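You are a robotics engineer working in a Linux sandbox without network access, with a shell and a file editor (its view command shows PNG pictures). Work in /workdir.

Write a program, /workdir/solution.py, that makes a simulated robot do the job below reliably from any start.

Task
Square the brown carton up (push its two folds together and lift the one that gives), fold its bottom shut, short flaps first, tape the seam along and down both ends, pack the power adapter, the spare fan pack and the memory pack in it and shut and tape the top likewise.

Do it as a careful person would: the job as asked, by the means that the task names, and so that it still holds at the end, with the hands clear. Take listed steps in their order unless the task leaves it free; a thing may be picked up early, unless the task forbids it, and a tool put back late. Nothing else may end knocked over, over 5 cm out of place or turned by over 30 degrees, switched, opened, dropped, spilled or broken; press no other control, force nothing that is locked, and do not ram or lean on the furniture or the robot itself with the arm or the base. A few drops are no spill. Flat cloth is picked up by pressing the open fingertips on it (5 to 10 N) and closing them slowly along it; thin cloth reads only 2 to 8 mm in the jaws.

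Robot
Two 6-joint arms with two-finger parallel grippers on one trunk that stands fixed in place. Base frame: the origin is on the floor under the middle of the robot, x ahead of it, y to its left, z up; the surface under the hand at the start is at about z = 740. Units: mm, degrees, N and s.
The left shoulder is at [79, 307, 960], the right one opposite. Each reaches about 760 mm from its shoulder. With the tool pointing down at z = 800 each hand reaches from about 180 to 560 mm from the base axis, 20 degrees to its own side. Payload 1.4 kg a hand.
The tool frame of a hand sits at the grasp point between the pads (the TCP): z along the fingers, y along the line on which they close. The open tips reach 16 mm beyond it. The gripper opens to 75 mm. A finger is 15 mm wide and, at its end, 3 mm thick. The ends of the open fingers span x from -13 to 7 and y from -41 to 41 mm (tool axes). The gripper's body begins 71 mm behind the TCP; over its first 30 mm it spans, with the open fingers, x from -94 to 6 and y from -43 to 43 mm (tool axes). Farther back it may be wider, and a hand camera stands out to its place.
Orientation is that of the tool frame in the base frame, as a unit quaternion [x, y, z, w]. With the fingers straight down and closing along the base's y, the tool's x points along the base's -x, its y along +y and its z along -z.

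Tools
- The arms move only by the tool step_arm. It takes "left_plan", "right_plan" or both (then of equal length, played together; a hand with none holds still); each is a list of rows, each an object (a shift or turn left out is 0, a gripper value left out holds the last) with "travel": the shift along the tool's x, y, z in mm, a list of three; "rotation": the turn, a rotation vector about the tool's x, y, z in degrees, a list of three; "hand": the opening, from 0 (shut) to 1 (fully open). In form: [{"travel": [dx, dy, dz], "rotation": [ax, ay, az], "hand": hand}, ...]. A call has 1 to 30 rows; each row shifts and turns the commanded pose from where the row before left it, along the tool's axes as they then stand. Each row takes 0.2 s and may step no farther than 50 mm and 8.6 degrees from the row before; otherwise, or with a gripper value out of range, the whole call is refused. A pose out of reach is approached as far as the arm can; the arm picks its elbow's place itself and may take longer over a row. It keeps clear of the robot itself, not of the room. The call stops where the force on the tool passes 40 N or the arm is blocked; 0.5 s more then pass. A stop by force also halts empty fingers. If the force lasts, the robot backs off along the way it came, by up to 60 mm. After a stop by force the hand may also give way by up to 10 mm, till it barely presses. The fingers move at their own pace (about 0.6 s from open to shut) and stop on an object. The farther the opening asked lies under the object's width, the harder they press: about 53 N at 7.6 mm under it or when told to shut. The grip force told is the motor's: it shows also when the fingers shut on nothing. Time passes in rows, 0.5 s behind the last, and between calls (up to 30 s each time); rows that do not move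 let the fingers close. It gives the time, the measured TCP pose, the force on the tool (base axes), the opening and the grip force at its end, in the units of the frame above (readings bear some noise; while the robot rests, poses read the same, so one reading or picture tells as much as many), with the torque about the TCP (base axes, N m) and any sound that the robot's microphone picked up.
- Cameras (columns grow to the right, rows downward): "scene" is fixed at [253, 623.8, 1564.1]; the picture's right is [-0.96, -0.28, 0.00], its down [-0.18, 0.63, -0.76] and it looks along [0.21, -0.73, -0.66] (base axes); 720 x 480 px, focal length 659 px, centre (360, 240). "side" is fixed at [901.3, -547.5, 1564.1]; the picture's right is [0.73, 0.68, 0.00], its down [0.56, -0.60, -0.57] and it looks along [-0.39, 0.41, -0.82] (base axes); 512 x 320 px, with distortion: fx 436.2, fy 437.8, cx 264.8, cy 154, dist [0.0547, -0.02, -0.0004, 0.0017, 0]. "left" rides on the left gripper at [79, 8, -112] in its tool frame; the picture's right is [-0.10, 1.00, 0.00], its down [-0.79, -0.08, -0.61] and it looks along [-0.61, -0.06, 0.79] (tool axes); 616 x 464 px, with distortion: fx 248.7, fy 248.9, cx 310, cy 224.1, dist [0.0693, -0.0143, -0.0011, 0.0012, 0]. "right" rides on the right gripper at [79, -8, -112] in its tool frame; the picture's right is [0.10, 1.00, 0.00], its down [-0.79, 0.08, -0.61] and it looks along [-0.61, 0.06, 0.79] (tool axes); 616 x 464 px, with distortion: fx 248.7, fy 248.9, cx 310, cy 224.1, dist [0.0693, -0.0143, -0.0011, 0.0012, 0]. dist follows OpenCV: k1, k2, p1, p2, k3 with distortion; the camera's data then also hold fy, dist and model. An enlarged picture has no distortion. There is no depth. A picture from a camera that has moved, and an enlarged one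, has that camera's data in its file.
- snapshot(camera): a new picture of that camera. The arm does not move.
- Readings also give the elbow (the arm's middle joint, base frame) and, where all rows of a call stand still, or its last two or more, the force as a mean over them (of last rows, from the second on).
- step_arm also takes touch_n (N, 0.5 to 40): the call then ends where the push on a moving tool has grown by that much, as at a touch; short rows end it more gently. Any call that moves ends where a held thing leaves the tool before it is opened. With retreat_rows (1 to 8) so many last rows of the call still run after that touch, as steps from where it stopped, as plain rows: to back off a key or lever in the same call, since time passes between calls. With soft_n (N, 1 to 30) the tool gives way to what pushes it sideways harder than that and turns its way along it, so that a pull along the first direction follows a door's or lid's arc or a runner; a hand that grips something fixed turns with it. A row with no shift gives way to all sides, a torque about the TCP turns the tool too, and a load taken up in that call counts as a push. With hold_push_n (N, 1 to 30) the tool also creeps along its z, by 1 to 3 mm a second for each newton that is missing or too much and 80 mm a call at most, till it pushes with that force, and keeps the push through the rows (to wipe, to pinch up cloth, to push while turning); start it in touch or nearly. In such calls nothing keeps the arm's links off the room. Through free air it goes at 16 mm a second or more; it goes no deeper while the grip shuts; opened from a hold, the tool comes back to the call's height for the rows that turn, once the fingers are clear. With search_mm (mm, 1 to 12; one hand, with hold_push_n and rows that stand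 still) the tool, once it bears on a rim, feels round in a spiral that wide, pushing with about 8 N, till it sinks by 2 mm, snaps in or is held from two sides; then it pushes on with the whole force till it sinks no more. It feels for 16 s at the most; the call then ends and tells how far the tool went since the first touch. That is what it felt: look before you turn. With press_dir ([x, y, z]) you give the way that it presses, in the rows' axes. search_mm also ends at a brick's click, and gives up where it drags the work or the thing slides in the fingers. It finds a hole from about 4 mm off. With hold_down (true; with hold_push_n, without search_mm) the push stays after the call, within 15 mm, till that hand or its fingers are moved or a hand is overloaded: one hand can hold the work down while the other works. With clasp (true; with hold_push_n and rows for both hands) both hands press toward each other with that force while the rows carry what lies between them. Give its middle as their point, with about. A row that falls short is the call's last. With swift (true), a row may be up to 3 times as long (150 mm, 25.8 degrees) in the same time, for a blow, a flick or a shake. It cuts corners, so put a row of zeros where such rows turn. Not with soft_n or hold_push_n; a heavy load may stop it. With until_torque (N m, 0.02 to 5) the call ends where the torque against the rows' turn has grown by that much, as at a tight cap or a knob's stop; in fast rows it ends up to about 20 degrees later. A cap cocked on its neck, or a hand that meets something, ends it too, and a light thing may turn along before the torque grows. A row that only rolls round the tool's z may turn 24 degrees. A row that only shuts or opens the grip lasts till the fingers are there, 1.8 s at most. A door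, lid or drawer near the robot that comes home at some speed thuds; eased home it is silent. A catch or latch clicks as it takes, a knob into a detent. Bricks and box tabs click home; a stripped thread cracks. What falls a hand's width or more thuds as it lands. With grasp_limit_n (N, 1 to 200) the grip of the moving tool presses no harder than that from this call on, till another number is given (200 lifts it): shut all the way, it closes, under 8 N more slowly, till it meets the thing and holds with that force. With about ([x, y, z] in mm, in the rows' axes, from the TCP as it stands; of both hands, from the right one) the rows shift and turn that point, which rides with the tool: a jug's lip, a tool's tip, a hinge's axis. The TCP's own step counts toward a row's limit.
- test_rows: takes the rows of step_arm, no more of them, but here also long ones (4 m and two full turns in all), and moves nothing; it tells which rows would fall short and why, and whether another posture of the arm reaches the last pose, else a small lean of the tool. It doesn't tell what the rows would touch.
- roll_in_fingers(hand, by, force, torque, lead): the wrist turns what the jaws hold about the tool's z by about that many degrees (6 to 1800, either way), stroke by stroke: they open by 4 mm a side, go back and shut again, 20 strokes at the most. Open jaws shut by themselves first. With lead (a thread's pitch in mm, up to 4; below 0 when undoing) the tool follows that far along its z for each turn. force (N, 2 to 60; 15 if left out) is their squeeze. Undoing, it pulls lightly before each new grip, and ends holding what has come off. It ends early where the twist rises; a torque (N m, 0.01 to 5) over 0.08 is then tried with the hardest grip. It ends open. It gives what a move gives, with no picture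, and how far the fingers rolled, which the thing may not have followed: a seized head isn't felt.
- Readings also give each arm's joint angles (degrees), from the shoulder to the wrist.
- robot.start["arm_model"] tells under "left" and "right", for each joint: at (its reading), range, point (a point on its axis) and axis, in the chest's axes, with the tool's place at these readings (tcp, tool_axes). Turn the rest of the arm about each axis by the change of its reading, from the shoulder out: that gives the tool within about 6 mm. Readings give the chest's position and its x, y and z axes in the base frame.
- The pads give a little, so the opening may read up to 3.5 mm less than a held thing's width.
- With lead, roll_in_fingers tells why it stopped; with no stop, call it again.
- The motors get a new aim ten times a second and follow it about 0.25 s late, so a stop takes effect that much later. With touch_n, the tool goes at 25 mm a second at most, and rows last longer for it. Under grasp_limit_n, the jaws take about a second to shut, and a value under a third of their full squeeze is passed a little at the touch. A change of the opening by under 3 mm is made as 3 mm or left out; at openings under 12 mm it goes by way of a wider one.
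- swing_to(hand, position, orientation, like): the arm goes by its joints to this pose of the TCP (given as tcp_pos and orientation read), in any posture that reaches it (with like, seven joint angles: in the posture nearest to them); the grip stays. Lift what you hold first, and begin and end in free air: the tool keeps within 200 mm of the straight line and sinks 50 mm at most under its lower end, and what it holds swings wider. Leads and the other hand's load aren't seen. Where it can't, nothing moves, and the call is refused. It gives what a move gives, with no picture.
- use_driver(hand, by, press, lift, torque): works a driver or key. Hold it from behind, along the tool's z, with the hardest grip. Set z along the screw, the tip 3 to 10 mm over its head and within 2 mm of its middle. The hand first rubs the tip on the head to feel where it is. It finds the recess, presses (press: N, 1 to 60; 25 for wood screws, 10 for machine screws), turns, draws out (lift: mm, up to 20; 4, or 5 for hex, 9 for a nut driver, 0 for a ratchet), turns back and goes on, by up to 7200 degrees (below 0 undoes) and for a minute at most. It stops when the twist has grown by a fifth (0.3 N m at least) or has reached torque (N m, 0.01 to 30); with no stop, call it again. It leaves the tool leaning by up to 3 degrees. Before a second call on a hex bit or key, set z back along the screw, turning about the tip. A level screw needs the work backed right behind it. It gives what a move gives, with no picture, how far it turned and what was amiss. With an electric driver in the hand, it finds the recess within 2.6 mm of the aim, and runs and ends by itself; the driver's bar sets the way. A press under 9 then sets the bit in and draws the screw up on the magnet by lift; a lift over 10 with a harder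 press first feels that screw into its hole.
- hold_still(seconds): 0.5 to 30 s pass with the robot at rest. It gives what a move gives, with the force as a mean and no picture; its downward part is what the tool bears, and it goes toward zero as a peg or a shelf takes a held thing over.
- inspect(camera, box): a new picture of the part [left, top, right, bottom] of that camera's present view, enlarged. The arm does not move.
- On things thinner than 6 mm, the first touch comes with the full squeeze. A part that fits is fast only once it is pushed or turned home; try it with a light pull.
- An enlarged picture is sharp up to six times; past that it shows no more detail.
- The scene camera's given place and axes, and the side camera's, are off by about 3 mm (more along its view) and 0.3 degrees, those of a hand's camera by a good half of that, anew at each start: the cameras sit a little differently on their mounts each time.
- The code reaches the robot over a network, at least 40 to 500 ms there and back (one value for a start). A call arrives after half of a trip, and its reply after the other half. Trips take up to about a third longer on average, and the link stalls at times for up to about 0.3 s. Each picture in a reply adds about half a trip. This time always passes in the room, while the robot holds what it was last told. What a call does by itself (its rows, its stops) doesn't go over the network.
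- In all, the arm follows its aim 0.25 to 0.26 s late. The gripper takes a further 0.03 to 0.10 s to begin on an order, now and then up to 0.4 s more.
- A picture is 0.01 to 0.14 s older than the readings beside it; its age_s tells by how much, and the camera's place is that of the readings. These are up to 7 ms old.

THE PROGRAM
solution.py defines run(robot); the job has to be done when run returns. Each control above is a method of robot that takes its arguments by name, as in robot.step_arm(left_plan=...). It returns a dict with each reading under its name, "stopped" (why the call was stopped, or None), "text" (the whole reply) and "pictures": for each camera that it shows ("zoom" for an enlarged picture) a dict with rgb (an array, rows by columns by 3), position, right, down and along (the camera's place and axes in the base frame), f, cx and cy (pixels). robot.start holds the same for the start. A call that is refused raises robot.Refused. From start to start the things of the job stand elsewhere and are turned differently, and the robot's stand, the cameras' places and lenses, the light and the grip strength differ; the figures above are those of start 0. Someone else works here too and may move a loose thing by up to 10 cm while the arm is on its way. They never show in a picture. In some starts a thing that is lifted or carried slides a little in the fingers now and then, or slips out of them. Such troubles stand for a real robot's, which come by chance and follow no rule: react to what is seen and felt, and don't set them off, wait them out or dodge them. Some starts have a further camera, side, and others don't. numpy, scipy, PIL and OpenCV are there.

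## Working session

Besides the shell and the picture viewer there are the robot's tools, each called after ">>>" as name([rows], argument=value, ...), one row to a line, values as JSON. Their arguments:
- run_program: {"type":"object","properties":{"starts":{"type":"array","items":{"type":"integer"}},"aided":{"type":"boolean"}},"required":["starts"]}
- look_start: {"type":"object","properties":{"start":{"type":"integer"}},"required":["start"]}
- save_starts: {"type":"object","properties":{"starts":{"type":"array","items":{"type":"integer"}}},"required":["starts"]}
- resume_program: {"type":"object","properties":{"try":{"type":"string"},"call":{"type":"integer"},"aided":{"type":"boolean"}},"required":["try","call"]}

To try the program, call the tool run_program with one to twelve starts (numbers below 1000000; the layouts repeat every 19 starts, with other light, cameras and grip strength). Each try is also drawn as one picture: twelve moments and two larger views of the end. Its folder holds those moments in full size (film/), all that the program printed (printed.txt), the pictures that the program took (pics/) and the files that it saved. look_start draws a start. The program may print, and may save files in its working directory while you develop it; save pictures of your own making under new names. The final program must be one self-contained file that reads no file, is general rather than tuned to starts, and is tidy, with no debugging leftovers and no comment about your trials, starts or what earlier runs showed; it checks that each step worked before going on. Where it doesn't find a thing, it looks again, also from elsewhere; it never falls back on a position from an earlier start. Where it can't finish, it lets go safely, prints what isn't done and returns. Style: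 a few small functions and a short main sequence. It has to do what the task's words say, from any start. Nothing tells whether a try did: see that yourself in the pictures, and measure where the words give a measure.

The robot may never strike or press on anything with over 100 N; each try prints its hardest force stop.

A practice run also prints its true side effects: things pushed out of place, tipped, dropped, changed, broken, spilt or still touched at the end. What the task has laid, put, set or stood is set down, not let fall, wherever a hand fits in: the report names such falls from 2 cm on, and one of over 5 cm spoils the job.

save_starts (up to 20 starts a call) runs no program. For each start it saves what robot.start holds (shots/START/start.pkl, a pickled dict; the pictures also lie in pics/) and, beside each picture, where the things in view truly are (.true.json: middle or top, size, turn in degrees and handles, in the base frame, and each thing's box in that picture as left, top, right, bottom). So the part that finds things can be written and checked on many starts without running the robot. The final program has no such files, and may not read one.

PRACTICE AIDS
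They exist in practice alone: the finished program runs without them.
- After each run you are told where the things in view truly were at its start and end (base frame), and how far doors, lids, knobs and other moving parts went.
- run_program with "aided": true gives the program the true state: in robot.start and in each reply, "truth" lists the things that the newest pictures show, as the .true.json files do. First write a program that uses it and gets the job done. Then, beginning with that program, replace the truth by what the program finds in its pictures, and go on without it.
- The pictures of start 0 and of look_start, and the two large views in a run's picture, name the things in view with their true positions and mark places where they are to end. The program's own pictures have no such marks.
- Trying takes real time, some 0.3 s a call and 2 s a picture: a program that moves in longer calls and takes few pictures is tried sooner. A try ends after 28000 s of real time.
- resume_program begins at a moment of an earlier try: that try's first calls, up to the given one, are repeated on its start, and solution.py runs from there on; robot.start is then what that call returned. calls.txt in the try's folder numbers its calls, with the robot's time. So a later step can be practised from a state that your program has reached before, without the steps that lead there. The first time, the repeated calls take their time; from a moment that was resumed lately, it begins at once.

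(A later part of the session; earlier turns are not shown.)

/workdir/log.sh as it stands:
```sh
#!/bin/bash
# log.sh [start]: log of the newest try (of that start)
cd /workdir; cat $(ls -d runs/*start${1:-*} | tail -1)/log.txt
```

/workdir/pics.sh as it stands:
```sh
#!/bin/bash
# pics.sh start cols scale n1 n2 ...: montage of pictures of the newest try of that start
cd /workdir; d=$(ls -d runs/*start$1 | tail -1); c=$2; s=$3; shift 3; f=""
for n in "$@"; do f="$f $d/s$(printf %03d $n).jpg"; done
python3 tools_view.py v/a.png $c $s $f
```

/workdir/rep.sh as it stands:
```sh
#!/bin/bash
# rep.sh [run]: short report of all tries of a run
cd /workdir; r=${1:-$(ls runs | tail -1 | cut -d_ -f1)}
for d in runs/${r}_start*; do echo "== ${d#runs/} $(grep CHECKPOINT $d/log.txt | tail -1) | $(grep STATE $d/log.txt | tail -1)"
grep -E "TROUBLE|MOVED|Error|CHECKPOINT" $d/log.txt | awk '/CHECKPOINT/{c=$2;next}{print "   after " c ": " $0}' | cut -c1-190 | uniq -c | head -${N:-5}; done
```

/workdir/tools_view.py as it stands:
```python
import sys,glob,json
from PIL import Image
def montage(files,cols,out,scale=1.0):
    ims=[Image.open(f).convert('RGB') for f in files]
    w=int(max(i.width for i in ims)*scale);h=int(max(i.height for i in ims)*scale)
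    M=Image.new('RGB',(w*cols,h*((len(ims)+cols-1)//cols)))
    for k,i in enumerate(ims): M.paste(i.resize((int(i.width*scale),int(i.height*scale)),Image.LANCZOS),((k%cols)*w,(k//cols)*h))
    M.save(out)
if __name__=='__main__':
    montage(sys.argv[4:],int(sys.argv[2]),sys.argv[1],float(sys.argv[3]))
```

>>> run_program(starts=[47,71,72,73,74,75], aided=true)

```text
start 47: the program ran to its end; ended at 916 s after 390 calls; force stops 0; side effects: none; picture: runs/090_start47/film.png
truly, at the start (base frame, mm): brown carton middle [526.0, -183.0, 750.0], turned -90.0 degrees; power adapter middle [690.0, -16.0, 763.0], turned -9.0 degrees; brown carton inside top [486.0, -183.0, 826.0], turned -90.0 degrees; spare fan pack middle [429.0, -16.0, 761.0], turned -115.0 degrees; memory pack middle [677.0, 125.0, 758.0], turned -95.0 degrees; brown carton front bottom flap middle [442.0, -183.0, 750.0], turned to 0.0 degrees (shut 90.0, open 0.0); brown carton left bottom flap middle [446.0, -148.0, 756.0], turned to 0.0 degrees (shut 90.0, open 0.0); brown carton back bottom flap middle [443.0, -333.0, 759.0], turned to 0.0 degrees (shut 90.0, open 0.0); brown carton right bottom flap middle [447.0, -368.0, 752.0], turned to -0.0 degrees (shut 90.0, open 0.0); brown carton left wall middle [526.0, -148.0, 756.0], turned to 2.0 degrees (shut 90.0, open 0.0); brown carton back wall middle [526.0, -333.0, 759.0], turned to 178.0 degrees (shut 90.0, open 0.0); grey work board middle [556.0, -258.0, 744.0], turned -90.0 degrees; brown carton right wall middle [526.0, -368.0, 752.0], turned to 2.0 degrees (shut 90.0, open 0.0); brown carton front top flap middle [610.0, -183.0, 750.0], turned to 0.0 degrees (shut 90.0, open 0.0); brown carton left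 top flap middle [606.0, -148.0, 756.0], turned to 0.0 degrees (shut 90.0, open 0.0); brown carton back top flap middle [610.0, -333.0, 759.0], turned to 0.0 degrees (shut 90.0, open 0.0)
truly, at the end (base frame, mm): brown carton middle [453.0, -157.0, 869.0], turned -45.0 degrees; power adapter middle [603.0, 53.0, 763.0], turned 39.0 degrees; brown carton inside top [507.0, -103.0, 909.0], turned -45.0 degrees; spare fan pack middle [482.0, 128.0, 761.0], turned -116.0 degrees; memory pack middle [677.0, 125.0, 758.0], turned -95.0 degrees; brown carton front bottom flap middle [475.0, -135.0, 938.0], turned to 53.2 degrees (shut 90.0, open 0.0); brown carton front top flap middle [454.0, -157.0, 786.0], turned to 1.3 degrees (shut 90.0, open 0.0); brown carton right bottom flap middle [561.0, -155.0, 913.0], turned to 87.9 degrees (shut 90.0, open 0.0); red tape gun middle [529.0, -599.0, 777.0], turned 28.0 degrees; brown carton right wall middle [588.0, -183.0, 869.0], turned to 88.6 degrees (shut 90.0, open 0.0); grey work board middle [556.0, -258.0, 744.0], turned -90.0 degrees; brown carton left bottom flap middle [456.0, -53.0, 910.0], turned to 91.4 degrees (shut 90.0, open 0.0); brown carton left wall middle [429.0, -25.0, 869.0], turned to 88.6 degrees (shut 90.0, open 0.0); brown carton back bottom flap middle [544.0, -71.0, 941.0], turned to 48.2 degrees (shut 90.0, open 0.0); brown carton right top flap middle [588.0, -183.0, 790.0], turned to -0.0 degrees (shut 90.0, open 0.0); brown carton left top flap middle [429.0, -25.0, 790.0], turned to 0.0 degrees (shut 90.0, open 0.0)
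truly, parts that move: brown carton front bottom flap turns from 90 (shut) to 0 (open) degrees: 0 at the start, -0.6 to 90.4 on the way, 53.2 at the end; brown carton left bottom flap turns from 90 (shut) to 0 (open) degrees: 0 at the start, 0 to 172 on the way, 91.4 at the end; brown carton back bottom flap turns from 90 (shut) to 0 (open) degrees: 0 at the start, -12.1 to 90.3 on the way, 48.2 at the end; brown carton right bottom flap turns from 90 (shut) to 0 (open) degrees: -0 at the start, -0 to 99.4 on the way, 87.9 at the end; brown carton left wall turns from 90 (shut) to 0 (open) degrees: 2 at the start, 2 to 135 on the way, 88.6 at the end; brown carton back wall turns from 90 (shut) to 0 (open) degrees: 178 at the start, 45 to 178 on the way, 91.4 at the end; brown carton right wall turns from 90 (shut) to 0 (open) degrees: 2 at the start, 2 to 135 on the way, 88.6 at the end; brown carton front top flap turns from 90 (shut) to 0 (open) degrees: 0 at the start, 0 to 4.1 on the way, 1.3 at the end
Trouble: a hand cannot reach its aim.
Trouble: a hand cannot reach its aim.
Trouble: a hand cannot reach its aim.
Trouble: a hand cannot reach its aim.
Trouble: a hand cannot reach its aim.
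Trouble: a hand cannot reach its aim.
Trouble: a hand cannot reach its aim.

start 71: the program ran to its end; ended at 1190 s after 550 calls; force stops 0; side effects: none; picture: runs/090_start71/film.png
truly, at the start (base frame, mm): brown carton middle [480.0, -155.0, 750.0], turned -90.0 degrees; power adapter middle [550.0, 10.0, 763.0], turned 119.0 degrees; brown carton inside top [440.0, -155.0, 826.0], turned -90.0 degrees; spare fan pack middle [359.0, 22.0, 761.0], turned 127.0 degrees; memory pack middle [514.0, 159.0, 758.0], turned -58.0 degrees; brown carton front bottom flap middle [396.0, -155.0, 750.0], turned to 0.0 degrees (shut 90.0, open 0.0); brown carton back bottom flap middle [396.0, -305.0, 759.0], turned to 0.0 degrees (shut 90.0, open 0.0); brown carton left bottom flap middle [400.0, -120.0, 756.0], turned to 0.0 degrees (shut 90.0, open 0.0); brown carton back wall middle [480.0, -305.0, 759.0], turned to 178.0 degrees (shut 90.0, open 0.0); brown carton left wall middle [480.0, -120.0, 756.0], turned to 2.0 degrees (shut 90.0, open 0.0); grey work board middle [510.0, -230.0, 744.0], turned -90.0 degrees; brown carton front top flap middle [564.0, -155.0, 750.0], turned to 0.0 degrees (shut 90.0, open 0.0); brown carton left top flap middle [560.0, -120.0, 756.0], turned to 0.0 degrees (shut 90.0, open 0.0); brown carton back top flap middle [564.0, -305.0, 759.0], turned to 0.0 degrees (shut 90.0, open 0.0); red tape gun middle [506.0, -538.0, 777.0], turned 6.0 degrees
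truly, at the end (base frame, mm): brown carton middle [502.0, -56.0, 795.0], turned -48.0 degrees; power adapter middle [444.0, -165.0, 770.0], turned 42.0 degrees; brown carton inside top [445.0, -107.0, 756.0], turned -48.0 degrees; spare fan pack middle [513.0, -128.0, 768.0], turned 41.0 degrees; memory pack middle [501.0, -129.0, 791.0], turned -138.0 degrees; brown carton back wall middle [389.0, -161.0, 795.0], turned to 90.9 degrees (shut 90.0, open 0.0); brown carton back top flap middle [418.0, -135.0, 841.0], turned to 90.3 degrees (shut 90.0, open 0.0); brown carton right top flap middle [495.0, -163.0, 837.0], turned to 90.0 degrees (shut 90.0, open 0.0); red tape gun middle [506.0, -545.0, 777.0], turned 5.0 degrees; brown carton right wall middle [520.0, -191.0, 795.0], turned to 89.1 degrees (shut 90.0, open 0.0); grey work board middle [511.0, -231.0, 744.0], turned -90.0 degrees; brown carton back bottom flap middle [418.0, -135.0, 750.0], turned to 90.0 degrees (shut 90.0, open 0.0); brown carton left top flap middle [397.0, -53.0, 837.0], turned to 90.0 degrees (shut 90.0, open 0.0); brown carton front top flap middle [473.0, -82.0, 841.0], turned to 90.3 degrees (shut 90.0, open 0.0); brown carton left wall middle [370.0, -25.0, 795.0], turned to 89.1 degrees (shut 90.0, open 0.0); brown carton left bottom flap middle [397.0, -53.0, 754.0], turned to 91.0 degrees (shut 90.0, open 0.0)
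truly, parts that move: brown carton front bottom flap turns from 90 (shut) to 0 (open) degrees: 0 at the start, -1.9 to 90.5 on the way, 90 at the end; brown carton back bottom flap turns from 90 (shut) to 0 (open) degrees: 0 at the start, -12.7 to 90.3 on the way, 90 at the end; brown carton left bottom flap turns from 90 (shut) to 0 (open) degrees: 0 at the start, 0 to 172 on the way, 91 at the end; brown carton back wall turns from 90 (shut) to 0 (open) degrees: 178 at the start, 45 to 178 on the way, 90.9 at the end; brown carton left wall turns from 90 (shut) to 0 (open) degrees: 2 at the start, 2 to 135 on the way, 89.1 at the end; brown carton front top flap turns from 90 (shut) to 0 (open) degrees: 0 at the start, -9 to 90.3 on the way, 90.3 at the end; brown carton left top flap turns from 90 (shut) to 0 (open) degrees: 0 at the start, 0 to 172 on the way, 90 at the end; brown carton back top flap turns from 90 (shut) to 0 (open) degrees: 0 at the start, 0 to 90.4 on the way, 90.3 at the end

start 72: the program ran to its end; ended at 1341 s after 539 calls; force stops 0; side effects: none; picture: runs/090_start72/film.png
truly, at the start (base frame, mm): brown carton middle [375.0, -129.0, 750.0], turned -90.0 degrees; power adapter middle [526.0, 106.0, 763.0], turned -71.0 degrees; brown carton inside top [335.0, -129.0, 826.0], turned -90.0 degrees; spare fan pack middle [302.0, 67.0, 761.0], turned -155.0 degrees; memory pack middle [420.0, 240.0, 757.0], turned -104.0 degrees; brown carton back bottom flap middle [292.0, -279.0, 759.0], turned to 0.0 degrees (shut 90.0, open 0.0); brown carton back wall middle [375.0, -279.0, 759.0], turned to 178.0 degrees (shut 90.0, open 0.0); grey work board middle [405.0, -204.0, 744.0], turned -90.0 degrees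; brown carton front bottom flap middle [291.0, -129.0, 750.0], turned to 0.0 degrees (shut 90.0, open 0.0); brown carton right bottom flap middle [296.0, -314.0, 752.0], turned to -0.0 degrees (shut 90.0, open 0.0); brown carton right wall middle [375.0, -314.0, 752.0], turned to 2.0 degrees (shut 90.0, open 0.0); brown carton left bottom flap middle [295.0, -94.0, 756.0], turned to 0.0 degrees (shut 90.0, open 0.0); brown carton left wall middle [375.0, -94.0, 756.0], turned to 2.0 degrees (shut 90.0, open 0.0); brown carton back top flap middle [459.0, -278.0, 759.0], turned to 0.0 degrees (shut 90.0, open 0.0); brown carton front top flap middle [459.0, -128.0, 750.0], turned to 0.0 degrees (shut 90.0, open 0.0); brown carton right top flap middle [455.0, -313.0, 752.0], turned to -0.0 degrees (shut 90.0, open 0.0)
truly, at the end (base frame, mm): brown carton middle [482.0, -68.0, 795.0], turned -47.0 degrees; power adapter middle [422.0, -179.0, 770.0], turned -136.0 degrees; brown carton inside top [426.0, -120.0, 756.0], turned -47.0 degrees; spare fan pack middle [493.0, -142.0, 768.0], turned -137.0 degrees; memory pack middle [477.0, -142.0, 791.0], turned -135.0 degrees; red tape gun middle [404.0, -517.0, 777.0], turned 5.0 degrees; brown carton back wall middle [370.0, -173.0, 795.0], turned to 90.4 degrees (shut 90.0, open 0.0); brown carton back top flap middle [398.0, -147.0, 841.0], turned to 90.2 degrees (shut 90.0, open 0.0); brown carton right top flap middle [476.0, -175.0, 837.0], turned to 89.9 degrees (shut 90.0, open 0.0); grey work board middle [406.0, -204.0, 744.0], turned -90.0 degrees; brown carton right wall middle [502.0, -203.0, 795.0], turned to 89.6 degrees (shut 90.0, open 0.0); brown carton back bottom flap middle [398.0, -147.0,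 750.0], turned to 90.0 degrees (shut 90.0, open 0.0); brown carton front top flap middle [454.0, -94.0, 841.0], turned to 90.3 degrees (shut 90.0, open 0.0); brown carton left top flap middle [376.0, -66.0, 833.0], turned to 95.7 degrees (shut 90.0, open 0.0); brown carton left wall middle [350.0, -39.0, 795.0], turned to 89.6 degrees (shut 90.0, open 0.0); brown carton left bottom flap middle [376.0, -67.0, 753.0], turned to 89.7 degrees (shut 90.0, open 0.0)
truly, parts that move: brown carton back bottom flap turns from 90 (shut) to 0 (open) degrees: 0 at the start, -13.9 to 90.3 on the way, 90 at the end; brown carton back wall turns from 90 (shut) to 0 (open) degrees: 178 at the start, 45 to 178 on the way, 90.4 at the end; brown carton front bottom flap turns from 90 (shut) to 0 (open) degrees: 0 at the start, -4.1 to 90.5 on the way, 90 at the end; brown carton right bottom flap turns from 90 (shut) to 0 (open) degrees: -0 at the start, -0 to 98.2 on the way, 89.7 at the end; brown carton right wall turns from 90 (shut) to 0 (open) degrees: 2 at the start, 2 to 135 on the way, 89.6 at the end; brown carton left bottom flap turns from 90 (shut) to 0 (open) degrees: 0 at the start, 0 to 172 on the way, 89.7 at the end; brown carton left wall turns from 90 (shut) to 0 (open) degrees: 2 at the start, 2 to 135 on the way, 89.6 at the end; brown carton back top flap turns from 90 (shut) to 0 (open) degrees: 0 at the start, 0 to 90.7 on the way, 90.2 at the end
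Trouble: the tape gun slipped out of the right hand.
Trouble: the tape gun slipped out of the right hand.

start 73: the program ran to its end; ended at 1216 s after 576 calls; force stops 0; side effects: none; picture: runs/090_start73/film.png
truly, at the start (base frame, mm): brown carton middle [529.0, -128.0, 750.0], turned -95.0 degrees; power adapter middle [643.0, 33.0, 763.0], turned -86.0 degrees; brown carton inside top [490.0, -125.0, 826.0], turned -95.0 degrees; spare fan pack middle [667.0, 137.0, 761.0], turned 150.0 degrees; memory pack middle [549.0, 171.0, 758.0], turned -50.0 degrees; brown carton front bottom flap middle [445.0, -121.0, 750.0], turned to 0.0 degrees (shut 90.0, open 0.0); brown carton left bottom flap middle [453.0, -86.0, 756.0], turned to 0.0 degrees (shut 90.0, open 0.0); brown carton back bottom flap middle [432.0, -270.0, 759.0], turned to 0.0 degrees (shut 90.0, open 0.0); brown carton right bottom flap middle [432.0, -305.0, 752.0], turned to -0.0 degrees (shut 90.0, open 0.0); brown carton left wall middle [532.0, -93.0, 756.0], turned to 2.0 degrees (shut 90.0, open 0.0); brown carton back wall middle [515.0, -278.0, 759.0], turned to 178.0 degrees (shut 90.0, open 0.0); brown carton right wall middle [512.0, -313.0, 752.0], turned to 2.0 degrees (shut 90.0, open 0.0); grey work board middle [554.0, -230.0, 744.0], turned -89.0 degrees; brown carton left top flap middle [612.0, -101.0, 756.0], turned to 0.0 degrees (shut 90.0, open 0.0); brown carton front top flap middle [612.0, -136.0, 750.0], turned to 0.0 degrees (shut 90.0, open 0.0); brown carton back top flap middle [599.0, -285.0, 759.0], turned to 0.0 degrees (shut 90.0, open 0.0)
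truly, at the end (base frame, mm): brown carton middle [543.0, -31.0, 795.0], turned -47.0 degrees; power adapter middle [459.0, 111.0, 771.0], turned 33.0 degrees; brown carton inside top [487.0, -83.0, 756.0], turned -47.0 degrees; spare fan pack middle [627.0, 176.0, 761.0], turned 102.0 degrees; memory pack middle [533.0, 153.0, 758.0], turned 6.0 degrees; brown carton back top flap middle [433.0, -137.0, 879.0], turned to 0.9 degrees (shut 90.0, open 0.0); brown carton back wall middle [433.0, -137.0, 795.0], turned to 91.2 degrees (shut 90.0, open 0.0); red tape gun middle [553.0, -545.0, 777.0], turned 38.0 degrees; brown carton right top flap middle [564.0, -166.0, 875.0], turned to -0.0 degrees (shut 90.0, open 0.0); grey work board middle [554.0, -231.0, 744.0], turned -89.0 degrees; brown carton right wall middle [564.0, -166.0, 795.0], turned to 88.8 degrees (shut 90.0, open 0.0); brown carton back bottom flap middle [461.0, -111.0, 750.0], turned to 90.2 degrees (shut 90.0, open 0.0); brown carton left top flap middle [412.0, -2.0, 875.0], turned to 0.0 degrees (shut 90.0, open 0.0); brown carton right bottom flap middle [538.0, -138.0, 754.0], turned to 89.9 degrees (shut 90.0, open 0.0)
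truly, parts that move: brown carton front bottom flap turns from 90 (shut) to 0 (open) degrees: 0 at the start, -1.7 to 90.4 on the way, 90.2 at the end; brown carton left bottom flap turns from 90 (shut) to 0 (open) degrees: 0 at the start, 0 to 172 on the way, 89.9 at the end; brown carton back bottom flap turns from 90 (shut) to 0 (open) degrees: 0 at the start, -11.9 to 90.3 on the way, 90.2 at the end; brown carton right bottom flap turns from 90 (shut) to 0 (open) degrees: -0 at the start, -0 to 98.1 on the way, 89.9 at the end; brown carton left wall turns from 90 (shut) to 0 (open) degrees: 2 at the start, 2 to 135 on the way, 88.8 at the end; brown carton back wall turns from 90 (shut) to 0 (open) degrees: 178 at the start, 45 to 178 on the way, 91.2 at the end; brown carton right wall turns from 90 (shut) to 0 (open) degrees: 2 at the start, 2 to 135 on the way, 88.8 at the end; brown carton left top flap turns from 90 (shut) to 0 (open) degrees: 0 at the start, 0 to 0 on the way, 0 at the end
Trouble: the tape gun has slid in the jaws.
Trouble: the power adapter slipped out of the left hand.
Trouble: the power adapter is not found.
Trouble: the power adapter is not found.
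Trouble: the power adapter is not found.
Trouble: the power adapter is not found.
Trouble: the power adapter is not found.
Trouble: the power adapter is not found.

start 74: the program ran to its end; ended at 5118 s after 2019 calls; force stops 0; side effects: none; picture: runs/090_start74/film.png
truly, at the start (base frame, mm): brown carton middle [380.0, -155.0, 750.0], turned -90.0 degrees; power adapter middle [521.0, 80.0, 763.0], turned 72.0 degrees; brown carton inside top [340.0, -155.0, 826.0], turned -90.0 degrees; spare fan pack middle [333.0, 8.0, 761.0], turned -106.0 degrees; memory pack middle [347.0, 149.0, 758.0], turned 93.0 degrees; brown carton front bottom flap middle [296.0, -155.0, 750.0], turned to 0.0 degrees (shut 90.0, open 0.0); brown carton left bottom flap middle [300.0, -120.0, 756.0], turned to 0.0 degrees (shut 90.0, open 0.0); brown carton back bottom flap middle [296.0, -305.0, 759.0], turned to 0.0 degrees (shut 90.0, open 0.0); brown carton back wall middle [380.0, -305.0, 759.0], turned to 178.0 degrees (shut 90.0, open 0.0); brown carton left wall middle [380.0, -120.0, 756.0], turned to 2.0 degrees (shut 90.0, open 0.0); grey work board middle [410.0, -230.0, 744.0], turned -90.0 degrees; brown carton right bottom flap middle [300.0, -340.0, 752.0], turned to -0.0 degrees (shut 90.0, open 0.0); brown carton right wall middle [380.0, -340.0, 752.0], turned to 2.0 degrees (shut 90.0, open 0.0); brown carton front top flap middle [464.0, -155.0, 750.0], turned to 0.0 degrees (shut 90.0, open 0.0); brown carton left top flap middle [460.0, -120.0, 756.0], turned to 0.0 degrees (shut 90.0, open 0.0); brown carton back top flap middle [464.0, -305.0, 759.0], turned to 0.0 degrees (shut 90.0, open 0.0)
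truly, at the end (base frame, mm): brown carton middle [523.0, 68.0, 795.0], turned -98.0 degrees; power adapter middle [391.0, 33.0, 770.0], turned -7.0 degrees; brown carton inside top [447.0, 78.0, 756.0], turned -98.0 degrees; spare fan pack middle [472.0, 7.0, 768.0], turned 172.0 degrees; memory pack middle [456.0, 15.0, 791.0], turned -9.0 degrees; brown carton left top flap middle [464.0, 203.0, 873.0], turned to -21.4 degrees (shut 90.0, open 0.0); red tape gun middle [459.0, -514.0, 777.0], turned 54.0 degrees; grey work board middle [412.0, -235.0, 744.0], turned -90.0 degrees; brown carton left wall middle [462.0, 189.0, 795.0], turned to 89.9 degrees (shut 90.0, open 0.0); brown carton back top flap middle [368.0, 89.0, 879.0], turned to -4.5 degrees (shut 90.0, open 0.0); brown carton back wall middle [371.0, 88.0, 795.0], turned to 90.1 degrees (shut 90.0, open 0.0); brown carton left bottom flap middle [457.0, 151.0, 753.0], turned to 89.7 degrees (shut 90.0, open 0.0); brown carton back bottom flap middle [408.0, 83.0, 750.0], turned to 90.0 degrees (shut 90.0, open 0.0); brown carton front top flap middle [521.0, 68.0, 879.0], turned to 2.9 degrees (shut 90.0, open 0.0); brown carton right wall middle [431.0, -33.0, 795.0], turned to 89.9 degrees (shut 90.0, open 0.0); brown carton right top flap middle [436.0, 1.0, 854.0], turned to 63.4 degrees (shut 90.0, open 0.0)
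truly, parts that move: brown carton front bottom flap turns from 90 (shut) to 0 (open) degrees: 0 at the start, -4.6 to 90.5 on the way, 90 at the end; brown carton left bottom flap turns from 90 (shut) to 0 (open) degrees: 0 at the start, 0 to 169.7 on the way, 89.7 at the end; brown carton back bottom flap turns from 90 (shut) to 0 (open) degrees: 0 at the start, -13.6 to 90.3 on the way, 90 at the end; brown carton back wall turns from 90 (shut) to 0 (open) degrees: 178 at the start, 45 to 178 on the way, 90.1 at the end; brown carton left wall turns from 90 (shut) to 0 (open) degrees: 2 at the start, 2 to 135 on the way, 89.9 at the end; brown carton right bottom flap turns from 90 (shut) to 0 (open) degrees: -0 at the start, -0 to 99 on the way, 89.7 at the end; brown carton right wall turns from 90 (shut) to 0 (open) degrees: 2 at the start, 2 to 135 on the way, 89.9 at the end; brown carton front top flap turns from 90 (shut) to 0 (open) degrees: 0 at the start, -10.8 to 40.8 on the way, 2.9 at the end
Trouble: the left hand cannot get a view of the carton.
Trouble: the left hand cannot get a view of the carton.
Trouble: the flaps do not stay folded.
Trouble: the flaps do not stay folded.
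Trouble: the carton is not found.
Trouble: the tape gun slipped out of the right hand.
Trouble: the tape does not hold.
Trouble: a move was stopped: out of reach.
Trouble: the tape gun has slid in the jaws.
Trouble: the tape does not hold.
Trouble: the tape gun slipped out of the right hand.

start 75: the program ran to its end; ended at 1047 s after 455 calls; force stops 0; side effects: none; picture: runs/090_start75/film.png
truly, at the start (base frame, mm): brown carton middle [430.0, -105.0, 750.0], turned -90.0 degrees; power adapter middle [605.0, 129.0, 763.0], turned -88.0 degrees; brown carton inside top [390.0, -105.0, 826.0], turned -90.0 degrees; spare fan pack middle [354.0, 84.0, 761.0], turned -59.0 degrees; memory pack middle [545.0, 238.0, 758.0], turned -17.0 degrees; brown carton back bottom flap middle [346.0, -255.0, 759.0], turned to 0.0 degrees (shut 90.0, open 0.0); brown carton front bottom flap middle [346.0, -105.0, 750.0], turned to 0.0 degrees (shut 90.0, open 0.0); brown carton back wall middle [430.0, -255.0, 759.0], turned to 178.0 degrees (shut 90.0, open 0.0); brown carton right bottom flap middle [350.0, -290.0, 752.0], turned to -0.0 degrees (shut 90.0, open 0.0); brown carton left bottom flap middle [350.0, -70.0, 756.0], turned to 0.0 degrees (shut 90.0, open 0.0); grey work board middle [460.0, -180.0, 744.0], turned -90.0 degrees; brown carton right wall middle [430.0, -290.0, 752.0], turned to 2.0 degrees (shut 90.0, open 0.0); brown carton left wall middle [430.0, -70.0, 756.0], turned to 2.0 degrees (shut 90.0, open 0.0); brown carton back top flap middle [514.0, -255.0, 759.0], turned to 0.0 degrees (shut 90.0, open 0.0); brown carton front top flap middle [514.0, -105.0, 750.0], turned to 0.0 degrees (shut 90.0, open 0.0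); brown carton right top flap middle [510.0, -290.0, 752.0], turned to -0.0 degrees (shut 90.0, open 0.0)
truly, at the end (base frame, mm): brown carton middle [483.0, -70.0, 795.0], turned -47.0 degrees; power adapter middle [427.0, -186.0, 770.0], turned -137.0 degrees; brown carton inside top [427.0, -123.0, 756.0], turned -47.0 degrees; spare fan pack middle [492.0, -145.0, 768.0], turned -138.0 degrees; memory pack middle [484.0, -151.0, 791.0], turned -138.0 degrees; brown carton back top flap middle [393.0, -155.0, 865.0], turned to 51.5 degrees (shut 90.0, open 0.0); brown carton back wall middle [371.0, -175.0, 795.0], turned to 90.2 degrees (shut 90.0, open 0.0); brown carton right top flap middle [477.0, -177.0, 839.0], turned to 87.1 degrees (shut 90.0, open 0.0); red tape gun middle [558.0, -492.0, 777.0], turned 90.0 degrees; brown carton right wall middle [503.0, -205.0, 795.0], turned to 89.8 degrees (shut 90.0, open 0.0); brown carton back bottom flap middle [399.0, -149.0, 750.0], turned to 90.0 degrees (shut 90.0, open 0.0); grey work board middle [460.0, -180.0, 744.0], turned -90.0 degrees; brown carton right bottom flap middle [477.0, -177.0, 753.0], turned to 89.7 degrees (shut 90.0, open 0.0); brown carton front top flap middle [462.0, -90.0, 866.0], turned to 49.2 degrees (shut 90.0, open 0.0); brown carton left top flap middle [377.0, -68.0, 832.0], turned to 97.8 degrees (shut 90.0, open 0.0); brown carton left wall middle [351.0, -41.0, 795.0], turned to 89.8 degrees (shut 90.0, open 0.0)
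truly, parts that move: brown carton back bottom flap turns from 90 (shut) to 0 (open) degrees: 0 at the start, -11.7 to 90.3 on the way, 90 at the end; brown carton front bottom flap turns from 90 (shut) to 0 (open) degrees: 0 at the start, -3 to 90.7 on the way, 90 at the end; brown carton back wall turns from 90 (shut) to 0 (open) degrees: 178 at the start, 45 to 178 on the way, 90.2 at the end; brown carton right bottom flap turns from 90 (shut) to 0 (open) degrees: -0 at the start, -0 to 100.1 on the way, 89.7 at the end; brown carton left bottom flap turns from 90 (shut) to 0 (open) degrees: 0 at the start, 0 to 172 on the way, 92 at the end; brown carton right wall turns from 90 (shut) to 0 (open) degrees: 2 at the start, 2 to 135 on the way, 89.8 at the end; brown carton left wall turns from 90 (shut) to 0 (open) degrees: 2 at the start, 2 to 135 on the way, 89.8 at the end; brown carton back top flap turns from 90 (shut) to 0 (open) degrees: 0 at the start, 0 to 90.7 on the way, 51.5 at the end
Trouble: the tape gun slipped out of the right hand.
Trouble: the tape gun lies where it cannot be gripped.
Trouble: the tape gun lies where it cannot be gripped.
Trouble: the tape gun lies where it cannot be gripped.
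Trouble: the tape gun lies where it cannot be gripped.
Trouble: the tape gun lies where it cannot be gripped.
Trouble: the tape gun lies where it cannot be gripped.
```

```bash
cd /workdir && N=7 ./rep.sh 090 | cut -c1-170; echo; ./log.sh 47 | awk '/CHECKPOINT shut/{f=1} f' | grep -v PRINT | cut -c1-130 | head -42 | tail -24
```

```text
== 090_start47 CHECKPOINT shut 204 t 453.7 | STATE err 1,3,0,0 T 2,91,88,53,48 E 2,90,85,54,48
      1    after surveyed: MOVED spare fan pack 429,-16,761 -> 481,-4,761 in go call 32 33
      7    after shut: TROUBLE a hand cannot reach its aim < go approach hold_long_flaps tape doing
      1    after shut:     if not attempt(cell, step, *a): raise RuntimeError('gave up')
      1    after shut: RuntimeError: gave up
== 090_start71 CHECKPOINT end 550 t 1189.8 | STATE err 1,-3,-1,0 T -1,?,90,90,90 E -1,90,90,86,86
== 090_start72 CHECKPOINT end 539 t 1341.2 | STATE err 0,-2,1,-1 T 0,96,90,90,90 E -1,90,90,86,90
      1    after shut: TROUBLE the tape gun slipped out of the right hand < lose_hold go put_back tape doing
      1    after shut2: TROUBLE the tape gun slipped out of the right hand < lose_hold go approach hold_long_flaps tape
== 090_start73 CHECKPOINT turned 381 t 794.0 | STATE err 3,3,0,0 T -1,0,0,1,-1 E 0,-1,1,1,0
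      1    after shut: TROUBLE the tape gun has slid in the jaws < hold_long_flaps tape doing steps <module>
      1    after turned: TROUBLE the power adapter slipped out of the left hand < lose_hold go approach stow pack_in
      6    after turned: TROUBLE the power adapter is not found < find pack_in doing steps <module>
      1    after turned:     if not attempt(cell, step, *a): raise RuntimeError('gave up')
      1    after turned: RuntimeError: gave up
== 090_start74 CHECKPOINT shut2 1112 t 2895.5 | STATE err -1,-2,-1,-1 T 0,0,83,17,23 E 0,90,90,93,91
      2    after pack1: TROUBLE the left hand cannot get a view of the carton < viewpoint find approach stow pack_in doing
      1    after packed: MOVED power adapter 362,-201,770 -> 412,-179,770 in move call 501 506
      1    after packed: MOVED spare fan pack 437,-169,768 -> 482,-135,768 in move call 501 506
      1    after packed: MOVED memory pack 427,-176,791 -> 473,-144,791 in move call 501 506
      1    after packed: MOVED power adapter 391,-180,770 -> 415,-176,770 in move call 558 562
      1    after packed: MOVED spare fan pack 469,-152,768 -> 488,-137,768 in move call 558 562
      1    after packed: MOVED memory pack 459,-158,791 -> 479,-145,791 in move call 558 562
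== 090_start75 CHECKPOINT shut2 369 t 834.0 | STATE err -1,1,-1,0 T 0,98,87,52,49 E 0,90,85,52,50
      1    after shut2: TROUBLE the tape gun slipped out of the right hand < lose_hold go approach hold_long_flaps tape
      6    after shut2: TROUBLE the tape gun lies where it cannot be gripped < best_hold approach take shift_gun return_gun take_gun
      1    after shut2:     if not attempt(cell, step, *a): raise RuntimeError('gave up')
      1    after shut2: RuntimeError: gave up

[228] r -366,378,-103 F-1,0,1 w22 | 
[229] r -447,200,-75 F-5,0,-5 w22 | 
[230] r -443,201,-32 F3,0,-4 w22 | 
TROUBLE a hand cannot reach its aim < go approach hold_long_flaps tape doing
[232] l 96,-2,225 F0,1,-1 w72 | 508,-104,869 y135 t0 2,91,88,53,48
[233] r -441,205,57 F-1,0,-5 w22 | 508,-104,869 y135 t0 2,91,88,53,48
[235] r -446,199,-64 F0,0,-4 w22 | 508,-104,869 y135 t0 2,91,88,53,48
[236] r -444,199,-82 F2,0,-4 w22 | 508,-104,869 y135 t0 2,91,88,53,48
[237] r -361,377,-104 F-3,1,1 w22 | 508,-104,869 y135 t0 2,91,88,53,48
[238] r -361,377,-104 F1,-1,0 w52 | 508,-104,869 y135 t0 2,91,88,53,48
[239] r -359,378,-46 F-5,1,0 w52 | 508,-104,869 y135 t0 2,91,88,53,48
see82 left carton 0.91/166 d2.2 err 0,0,0,0 T 2,91,88,53,48 E 1,90,85,53,47
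see83 right tape gun 1.00/122 d1.4 err 1,3,0 0.2
see84 scene tape gun 0.63/33 d2.9 err 0,3,0 -0.8
see85 right tape gun 0.99/149 d0.7 err 0,2,0 -0.3
[250] r -362,375,-62 F-3,0,0 w55 | 
[251] r -363,376,-99 F2,0,1 w55 | 
[252] r -364,375,-99 F1,-1,1 w22 | 
[253] r -446,199,-74 F-5,0,-5 w22 | 
[254] r -443,198,-31 F6,0,-4 w22 | 
TROUBLE a hand cannot reach its aim < go approach hold_long_flaps tape doing
[256] l 93,1,231 F4,0,-3 w72 | 508,-104,869 y135 t0 2,91,88,53,48
[257] r -439,207,55 F1,0,-4 w22 | 508,-104,869 y135 t0 2,91,88,53,48
[259] r -445,203,-60 F-1,0,-3 w22 | 508,-104,869 y135 t0 2,91,88,53,48
```

```bash
cd /workdir && ./log.sh 74 | awk '/CHECKPOINT pack1/{f=1} f' | grep -v PRINT | grep -n "" | sed -n 1,200p | cut -c1-125 | awk 'NR<14 || /TROUBLE|CHECKP|carton/' | head -60
```

```text
1:CHECKPOINT pack1 287 t 644.5
2:see105 left fan pack 1.00/89 d1.0 err 1,-1,0 0.3
3:see106 scene fan pack NO
4:see107 left fan pack 1.00/128 d0.7 err 3,-2,1 0.1
5:[293] l 137,-271,-2 F0,0,1 w75 | 421,-113,795 y133 t0 0,0,0,0,-1
6:[294] l 134,-272,-41 F1,0,0 w75 | 421,-113,795 y133 t0 0,0,0,0,-1
7:[295] l 135,-272,-42 F0,1,1 w55 | 421,-113,795 y133 t0 0,0,0,0,-1
8:[296] l 134,-273,-26 F0,0,-2 w55 | 421,-113,795 y133 t0 0,0,0,0,-1
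9:[297] l 135,-272,12 F-1,0,-1 w55 | 421,-113,795 y133 t0 0,0,0,0,-1
10:see108 scene carton NO
11:see109 left carton NO
12:TROUBLE the left hand cannot get a view of the carton < viewpoint find approach stow pack_in doing
13:[302] l 39,-15,235 F-2,-1,0 w55 | 421,-113,795 y133 t0 0,0,0,0,-1
20:see110 left carton 0.86/113 d2.0 err 0,-3,1,0 T 0,0,0,0,-1 E 0,0,-1,1,-1
29:see114 scene carton NO
30:see115 left carton 0.74/37 d22.1 err 1,-2,1,0 T 0,0,0,0,-1 E 0,30,-1,1,-1
31:TROUBLE the left hand cannot get a view of the carton < viewpoint find approach stow pack_in doing
39:see116 left carton 0.82/97 d2.0 err 0,-3,1,0 T 0,0,0,0,-1 E 0,30,-1,0,-1
48:see120 scene carton NO
49:see121 left carton 0.77/46 d21.9 err 1,-2,1,0 T 0,0,0,0,-1 E 0,92,-1,0,-1
50:see122 left carton 0.82/131 d2.1 err 0,-1,1,0 T 0,0,0,0,-1 E 0,92,-1,0,-2
51:see123 scene carton NO
52:see124 left carton 0.71/41 d8.7 err 0,-2,1,0 T 0,0,0,0,-1 E 0,92,-1,0,-2
58:see125 left carton 0.72/129 d2.6 err 0,-2,1,0 T 0,0,0,0,-1 E 0,92,0,1,-2
61:CHECKPOINT pack2 365 t 835.4
70:see129 scene carton NO
71:see130 left carton 0.83/68 d5.1 err 0,-3,1,0 T 0,0,0,0,-1 E 0,92,0,1,-2
77:see131 left carton 0.72/127 d2.3 err 0,-2,0,0 T 0,0,0,0,-1 E 0,92,1,1,-2
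80:CHECKPOINT packed 385 t 877.3
81:see132 scene carton 0.83/130 d2.2 err 0,-1,0,0 T 0,0,0,0,-1 E 0,92,1,1,-2
82:see133 right carton 0.98/113 d1.5 err 0,-1,0,0 T 0,0,0,0,-1 E 0,92,1,0,-1
86:see134 scene carton 0.83/137 d2.3 err 0,-1,0,0 T 0,0,42,0,-1 E 0,92,42,0,0
87:see135 right carton 0.84/125 d1.1 err 0,-1,0,0 T 0,0,42,0,-1 E 0,92,42,-1,0
88:see136 left carton 0.89/140 d1.8 err 1,-2,0,0 T 0,0,42,0,-1 E 0,92,42,-1,-1
89:see137 scene carton 0.85/152 d2.1 err 0,-1,0,0 T 0,0,42,0,-1 E 0,92,42,-1,-1
90:see138 right carton 0.73/132 d1.7 err 0,-1,0,0 T 0,0,42,0,-1 E 0,92,42,-1,-1
101:see139 scene carton 0.73/116 d2.2 err 0,-1,0,0 T 0,-1,81,17,18 E 0,92,42,-1,19
102:see140 right carton NO
103:see141 left carton 0.89/152 d1.4 err 0,-4,-1,0 T 0,-1,81,17,18 E 0,92,61,0,18
104:see142 scene carton 0.75/128 d2.1 err 0,-1,-1,0 T 0,-1,81,17,18 E 0,92,61,0,19
105:see143 right carton NO
116:see144 scene carton 0.75/114 d2.3 err 1,0,-1,-1 T 0,-2,81,17,19 E 0,92,61,-1,20
117:see145 right carton NO
118:see146 left carton 0.89/148 d1.4 err 1,-4,-1,-1 T 0,-2,81,17,19 E 0,92,61,0,19
119:see147 scene carton 0.74/127 d2.1 err 1,0,-1,0 T 0,-2,81,17,19 E 0,92,62,0,20
120:see148 right carton NO
131:see149 scene carton 0.74/116 d2.3 err 0,-1,-1,0 T 0,-2,81,17,19 E 0,92,62,-1,20
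132:see150 right carton NO
133:see151 left carton 0.75/113 d2.0 err 1,-5,-1,0 T 0,-2,81,17,19 E 0,92,67,1,20
134:see152 scene carton 0.76/132 d2.2 err 0,-1,-1,0 T 0,-2,81,17,19 E 0,92,67,1,20
135:see153 right carton NO
146:see154 scene carton 0.73/115 d2.2 err 1,-1,-1,0 T 0,-2,82,21,20 E 0,92,67,1,21
147:see155 right carton NO
148:see156 left carton 0.94/159 d1.3 err 1,-4,-1,0 T 0,-2,82,21,20 E 0,92,67,1,21
149:see157 scene carton 0.75/127 d2.1 err 1,-1,-1,0 T 0,-2,82,21,20 E 0,92,67,1,21
150:see158 right carton NO
161:see159 scene carton 0.74/114 d2.1 err 1,0,-1,0 T 0,-1,83,21,20 E 0,92,67,1,21
162:see160 right carton NO
163:see161 scene carton NO
164:see162 left carton 0.93/37 d11.5 err 3,2,-1,0 T 0,-1,83,21,20 E 0,92,67,1,21
```

```bash
cd /workdir && ./log.sh 75 | awk '/slipped/{f=1} f' | grep -v PRINT | cut -c1-125 | head -48
```

```text
TROUBLE the tape gun slipped out of the right hand < lose_hold go approach hold_long_flaps tape
[384] l 87,-3,218 F1,-1,0 w72 | 427,-122,795 y133 t0 0,98,87,52,49
[385] r -326,224,222 F0,0,0 | 427,-122,795 y133 t0 0,98,87,52,49
see134 left carton 1.00/110 d2.5 err -2,0,-1,0 T 0,98,87,52,49 E 0,90,85,52,48
see135 right tape gun 0.96/121 d2.0 err -1,-1,0 -0.4 tilt 3/0 h -1,-2,1 g0
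see136 right tape gun 0.98/157 d2.1 err -2,-2,0 -0.2 tilt 3/0 h -2,-3,0 g0
TROUBLE the tape gun lies where it cannot be gripped < best_hold approach take shift_gun return_gun take_gun
[395] l 475,-254,261 F1,1,-1 w72 | 427,-122,795 y133 t0 0,?,87,52,?
[396] r -312,289,166 F0,0,0 | 427,-122,795 y133 t0 0,?,87,52,?
see137 left carton 0.92/142 d1.3 err -2,0,-1,0 T 0,98,87,52,49 E 0,90,85,51,49
see138 right tape gun 0.82/91 d1.7 err -1,1,0 -0.3 tilt 3/0 h 0,0,1 g0
see139 right tape gun 0.95/115 d2.1 err -2,0,1 -0.3 tilt 2/0 h -2,-1,1 g0
TROUBLE the tape gun lies where it cannot be gripped < best_hold approach take shift_gun return_gun take_gun
[406] l 474,-254,260 F0,0,0 w72 | 427,-122,795 y133 t0 0,?,87,52,49
[407] r -319,177,230 F2,1,-2 | 427,-122,795 y133 t0 0,?,87,52,49
see140 left carton 0.99/151 d1.5 err -2,0,-1,-1 T 0,98,87,52,49 E -1,90,85,51,49
see141 right tape gun 0.98/135 d1.2 err -1,0,1 -0.5 tilt 3/0 h -1,-1,2 g0
see142 right tape gun 1.00/147 d2.0 err -2,-2,1 -0.3 tilt 3/0 h -2,-3,1 g0
TROUBLE the tape gun lies where it cannot be gripped < best_hold approach take shift_gun return_gun take_gun
[417] l 474,-254,259 F0,0,-1 w72 | 427,-122,795 y133 t0 0,?,87,52,?
[418] r -317,290,167 F0,-1,0 | 427,-122,795 y133 t0 0,?,87,52,?
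see143 left carton 0.91/139 d1.3 err -2,0,-1,0 T 0,98,87,52,49 E 0,90,85,51,49
see144 right tape gun 0.98/135 d1.1 err -1,0,1 -0.5 tilt 3/0 h -1,-1,2 g0
see145 right tape gun 0.98/153 d1.9 err -2,-2,1 -0.2 tilt 3/0 h -1,-3,2 g0
TROUBLE the tape gun lies where it cannot be gripped < best_hold approach take shift_gun return_gun take_gun
[428] l 474,-253,261 F0,0,0 w72 | 427,-122,795 y133 t0 0,?,87,52,?
[429] r -311,291,162 F0,0,-1 | 427,-122,795 y133 t0 0,?,87,52,?
see146 left carton 0.99/93 d4.2 err -1,-1,-1,-1 T 0,98,87,52,49 E 0,90,85,51,49
see147 left carton 1.00/135 d1.6 err 0,-1,-1,-1 T 0,98,87,52,49 E 0,90,85,51,49
see148 right tape gun 0.98/135 d1.1 err -1,0,1 -0.6 tilt 3/0 h -1,-1,2 g0
see149 right tape gun 1.00/148 d1.9 err -2,-2,1 -0.3 tilt 3/0 h -2,-3,2 g0
TROUBLE the tape gun lies where it cannot be gripped < best_hold approach take shift_gun return_gun take_gun
[441] l 476,-255,260 F0,0,-2 w72 | 427,-122,795 y133 t0 0,?,87,52,?
[442] r -317,289,167 F0,0,0 | 427,-122,795 y133 t0 0,?,87,52,?
see150 left carton 0.94/162 d1.2 err -2,0,-1,-1 T 0,98,87,52,49 E 0,90,85,51,49
see151 right tape gun 0.98/135 d1.1 err -1,0,1 -0.5 tilt 3/0 h -1,-1,2 g0
see152 right tape gun 0.98/154 d1.8 err -2,-2,1 -0.2 tilt 3/0 h -1,-3,2 g0
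TROUBLE the tape gun lies where it cannot be gripped < best_hold approach take shift_gun return_gun take_gun
[452] l 474,-253,260 F0,1,0 w72 | 427,-122,795 y133 t0 0,?,87,52,?
[453] r -311,290,160 F1,0,0 | 427,-122,795 y133 t0 0,?,87,52,?
Traceback (most recent call last):
  File "solution.py", line 1959, in steps
    VERBOSE[0] = n != 'surveyed'; f(cell); checkpoint(cell, n)
  File "solution.py", line 2022, in <lambda>
    steps(begin(robot), *[(n, lambda c, s=s: doing(c, *s[1:])) for n, s in zip(LABELS, STEPS)], ('home', lambda c: doing(c, r
  File "solution.py", line 2018, in doing
    if not attempt(cell, step, *a): raise RuntimeError('gave up')
RuntimeError: gave up
```

```bash
cd /workdir && ./pics.sh 74 3 0.75 109 110 115 122 132 133
```

```text
(no output)
```

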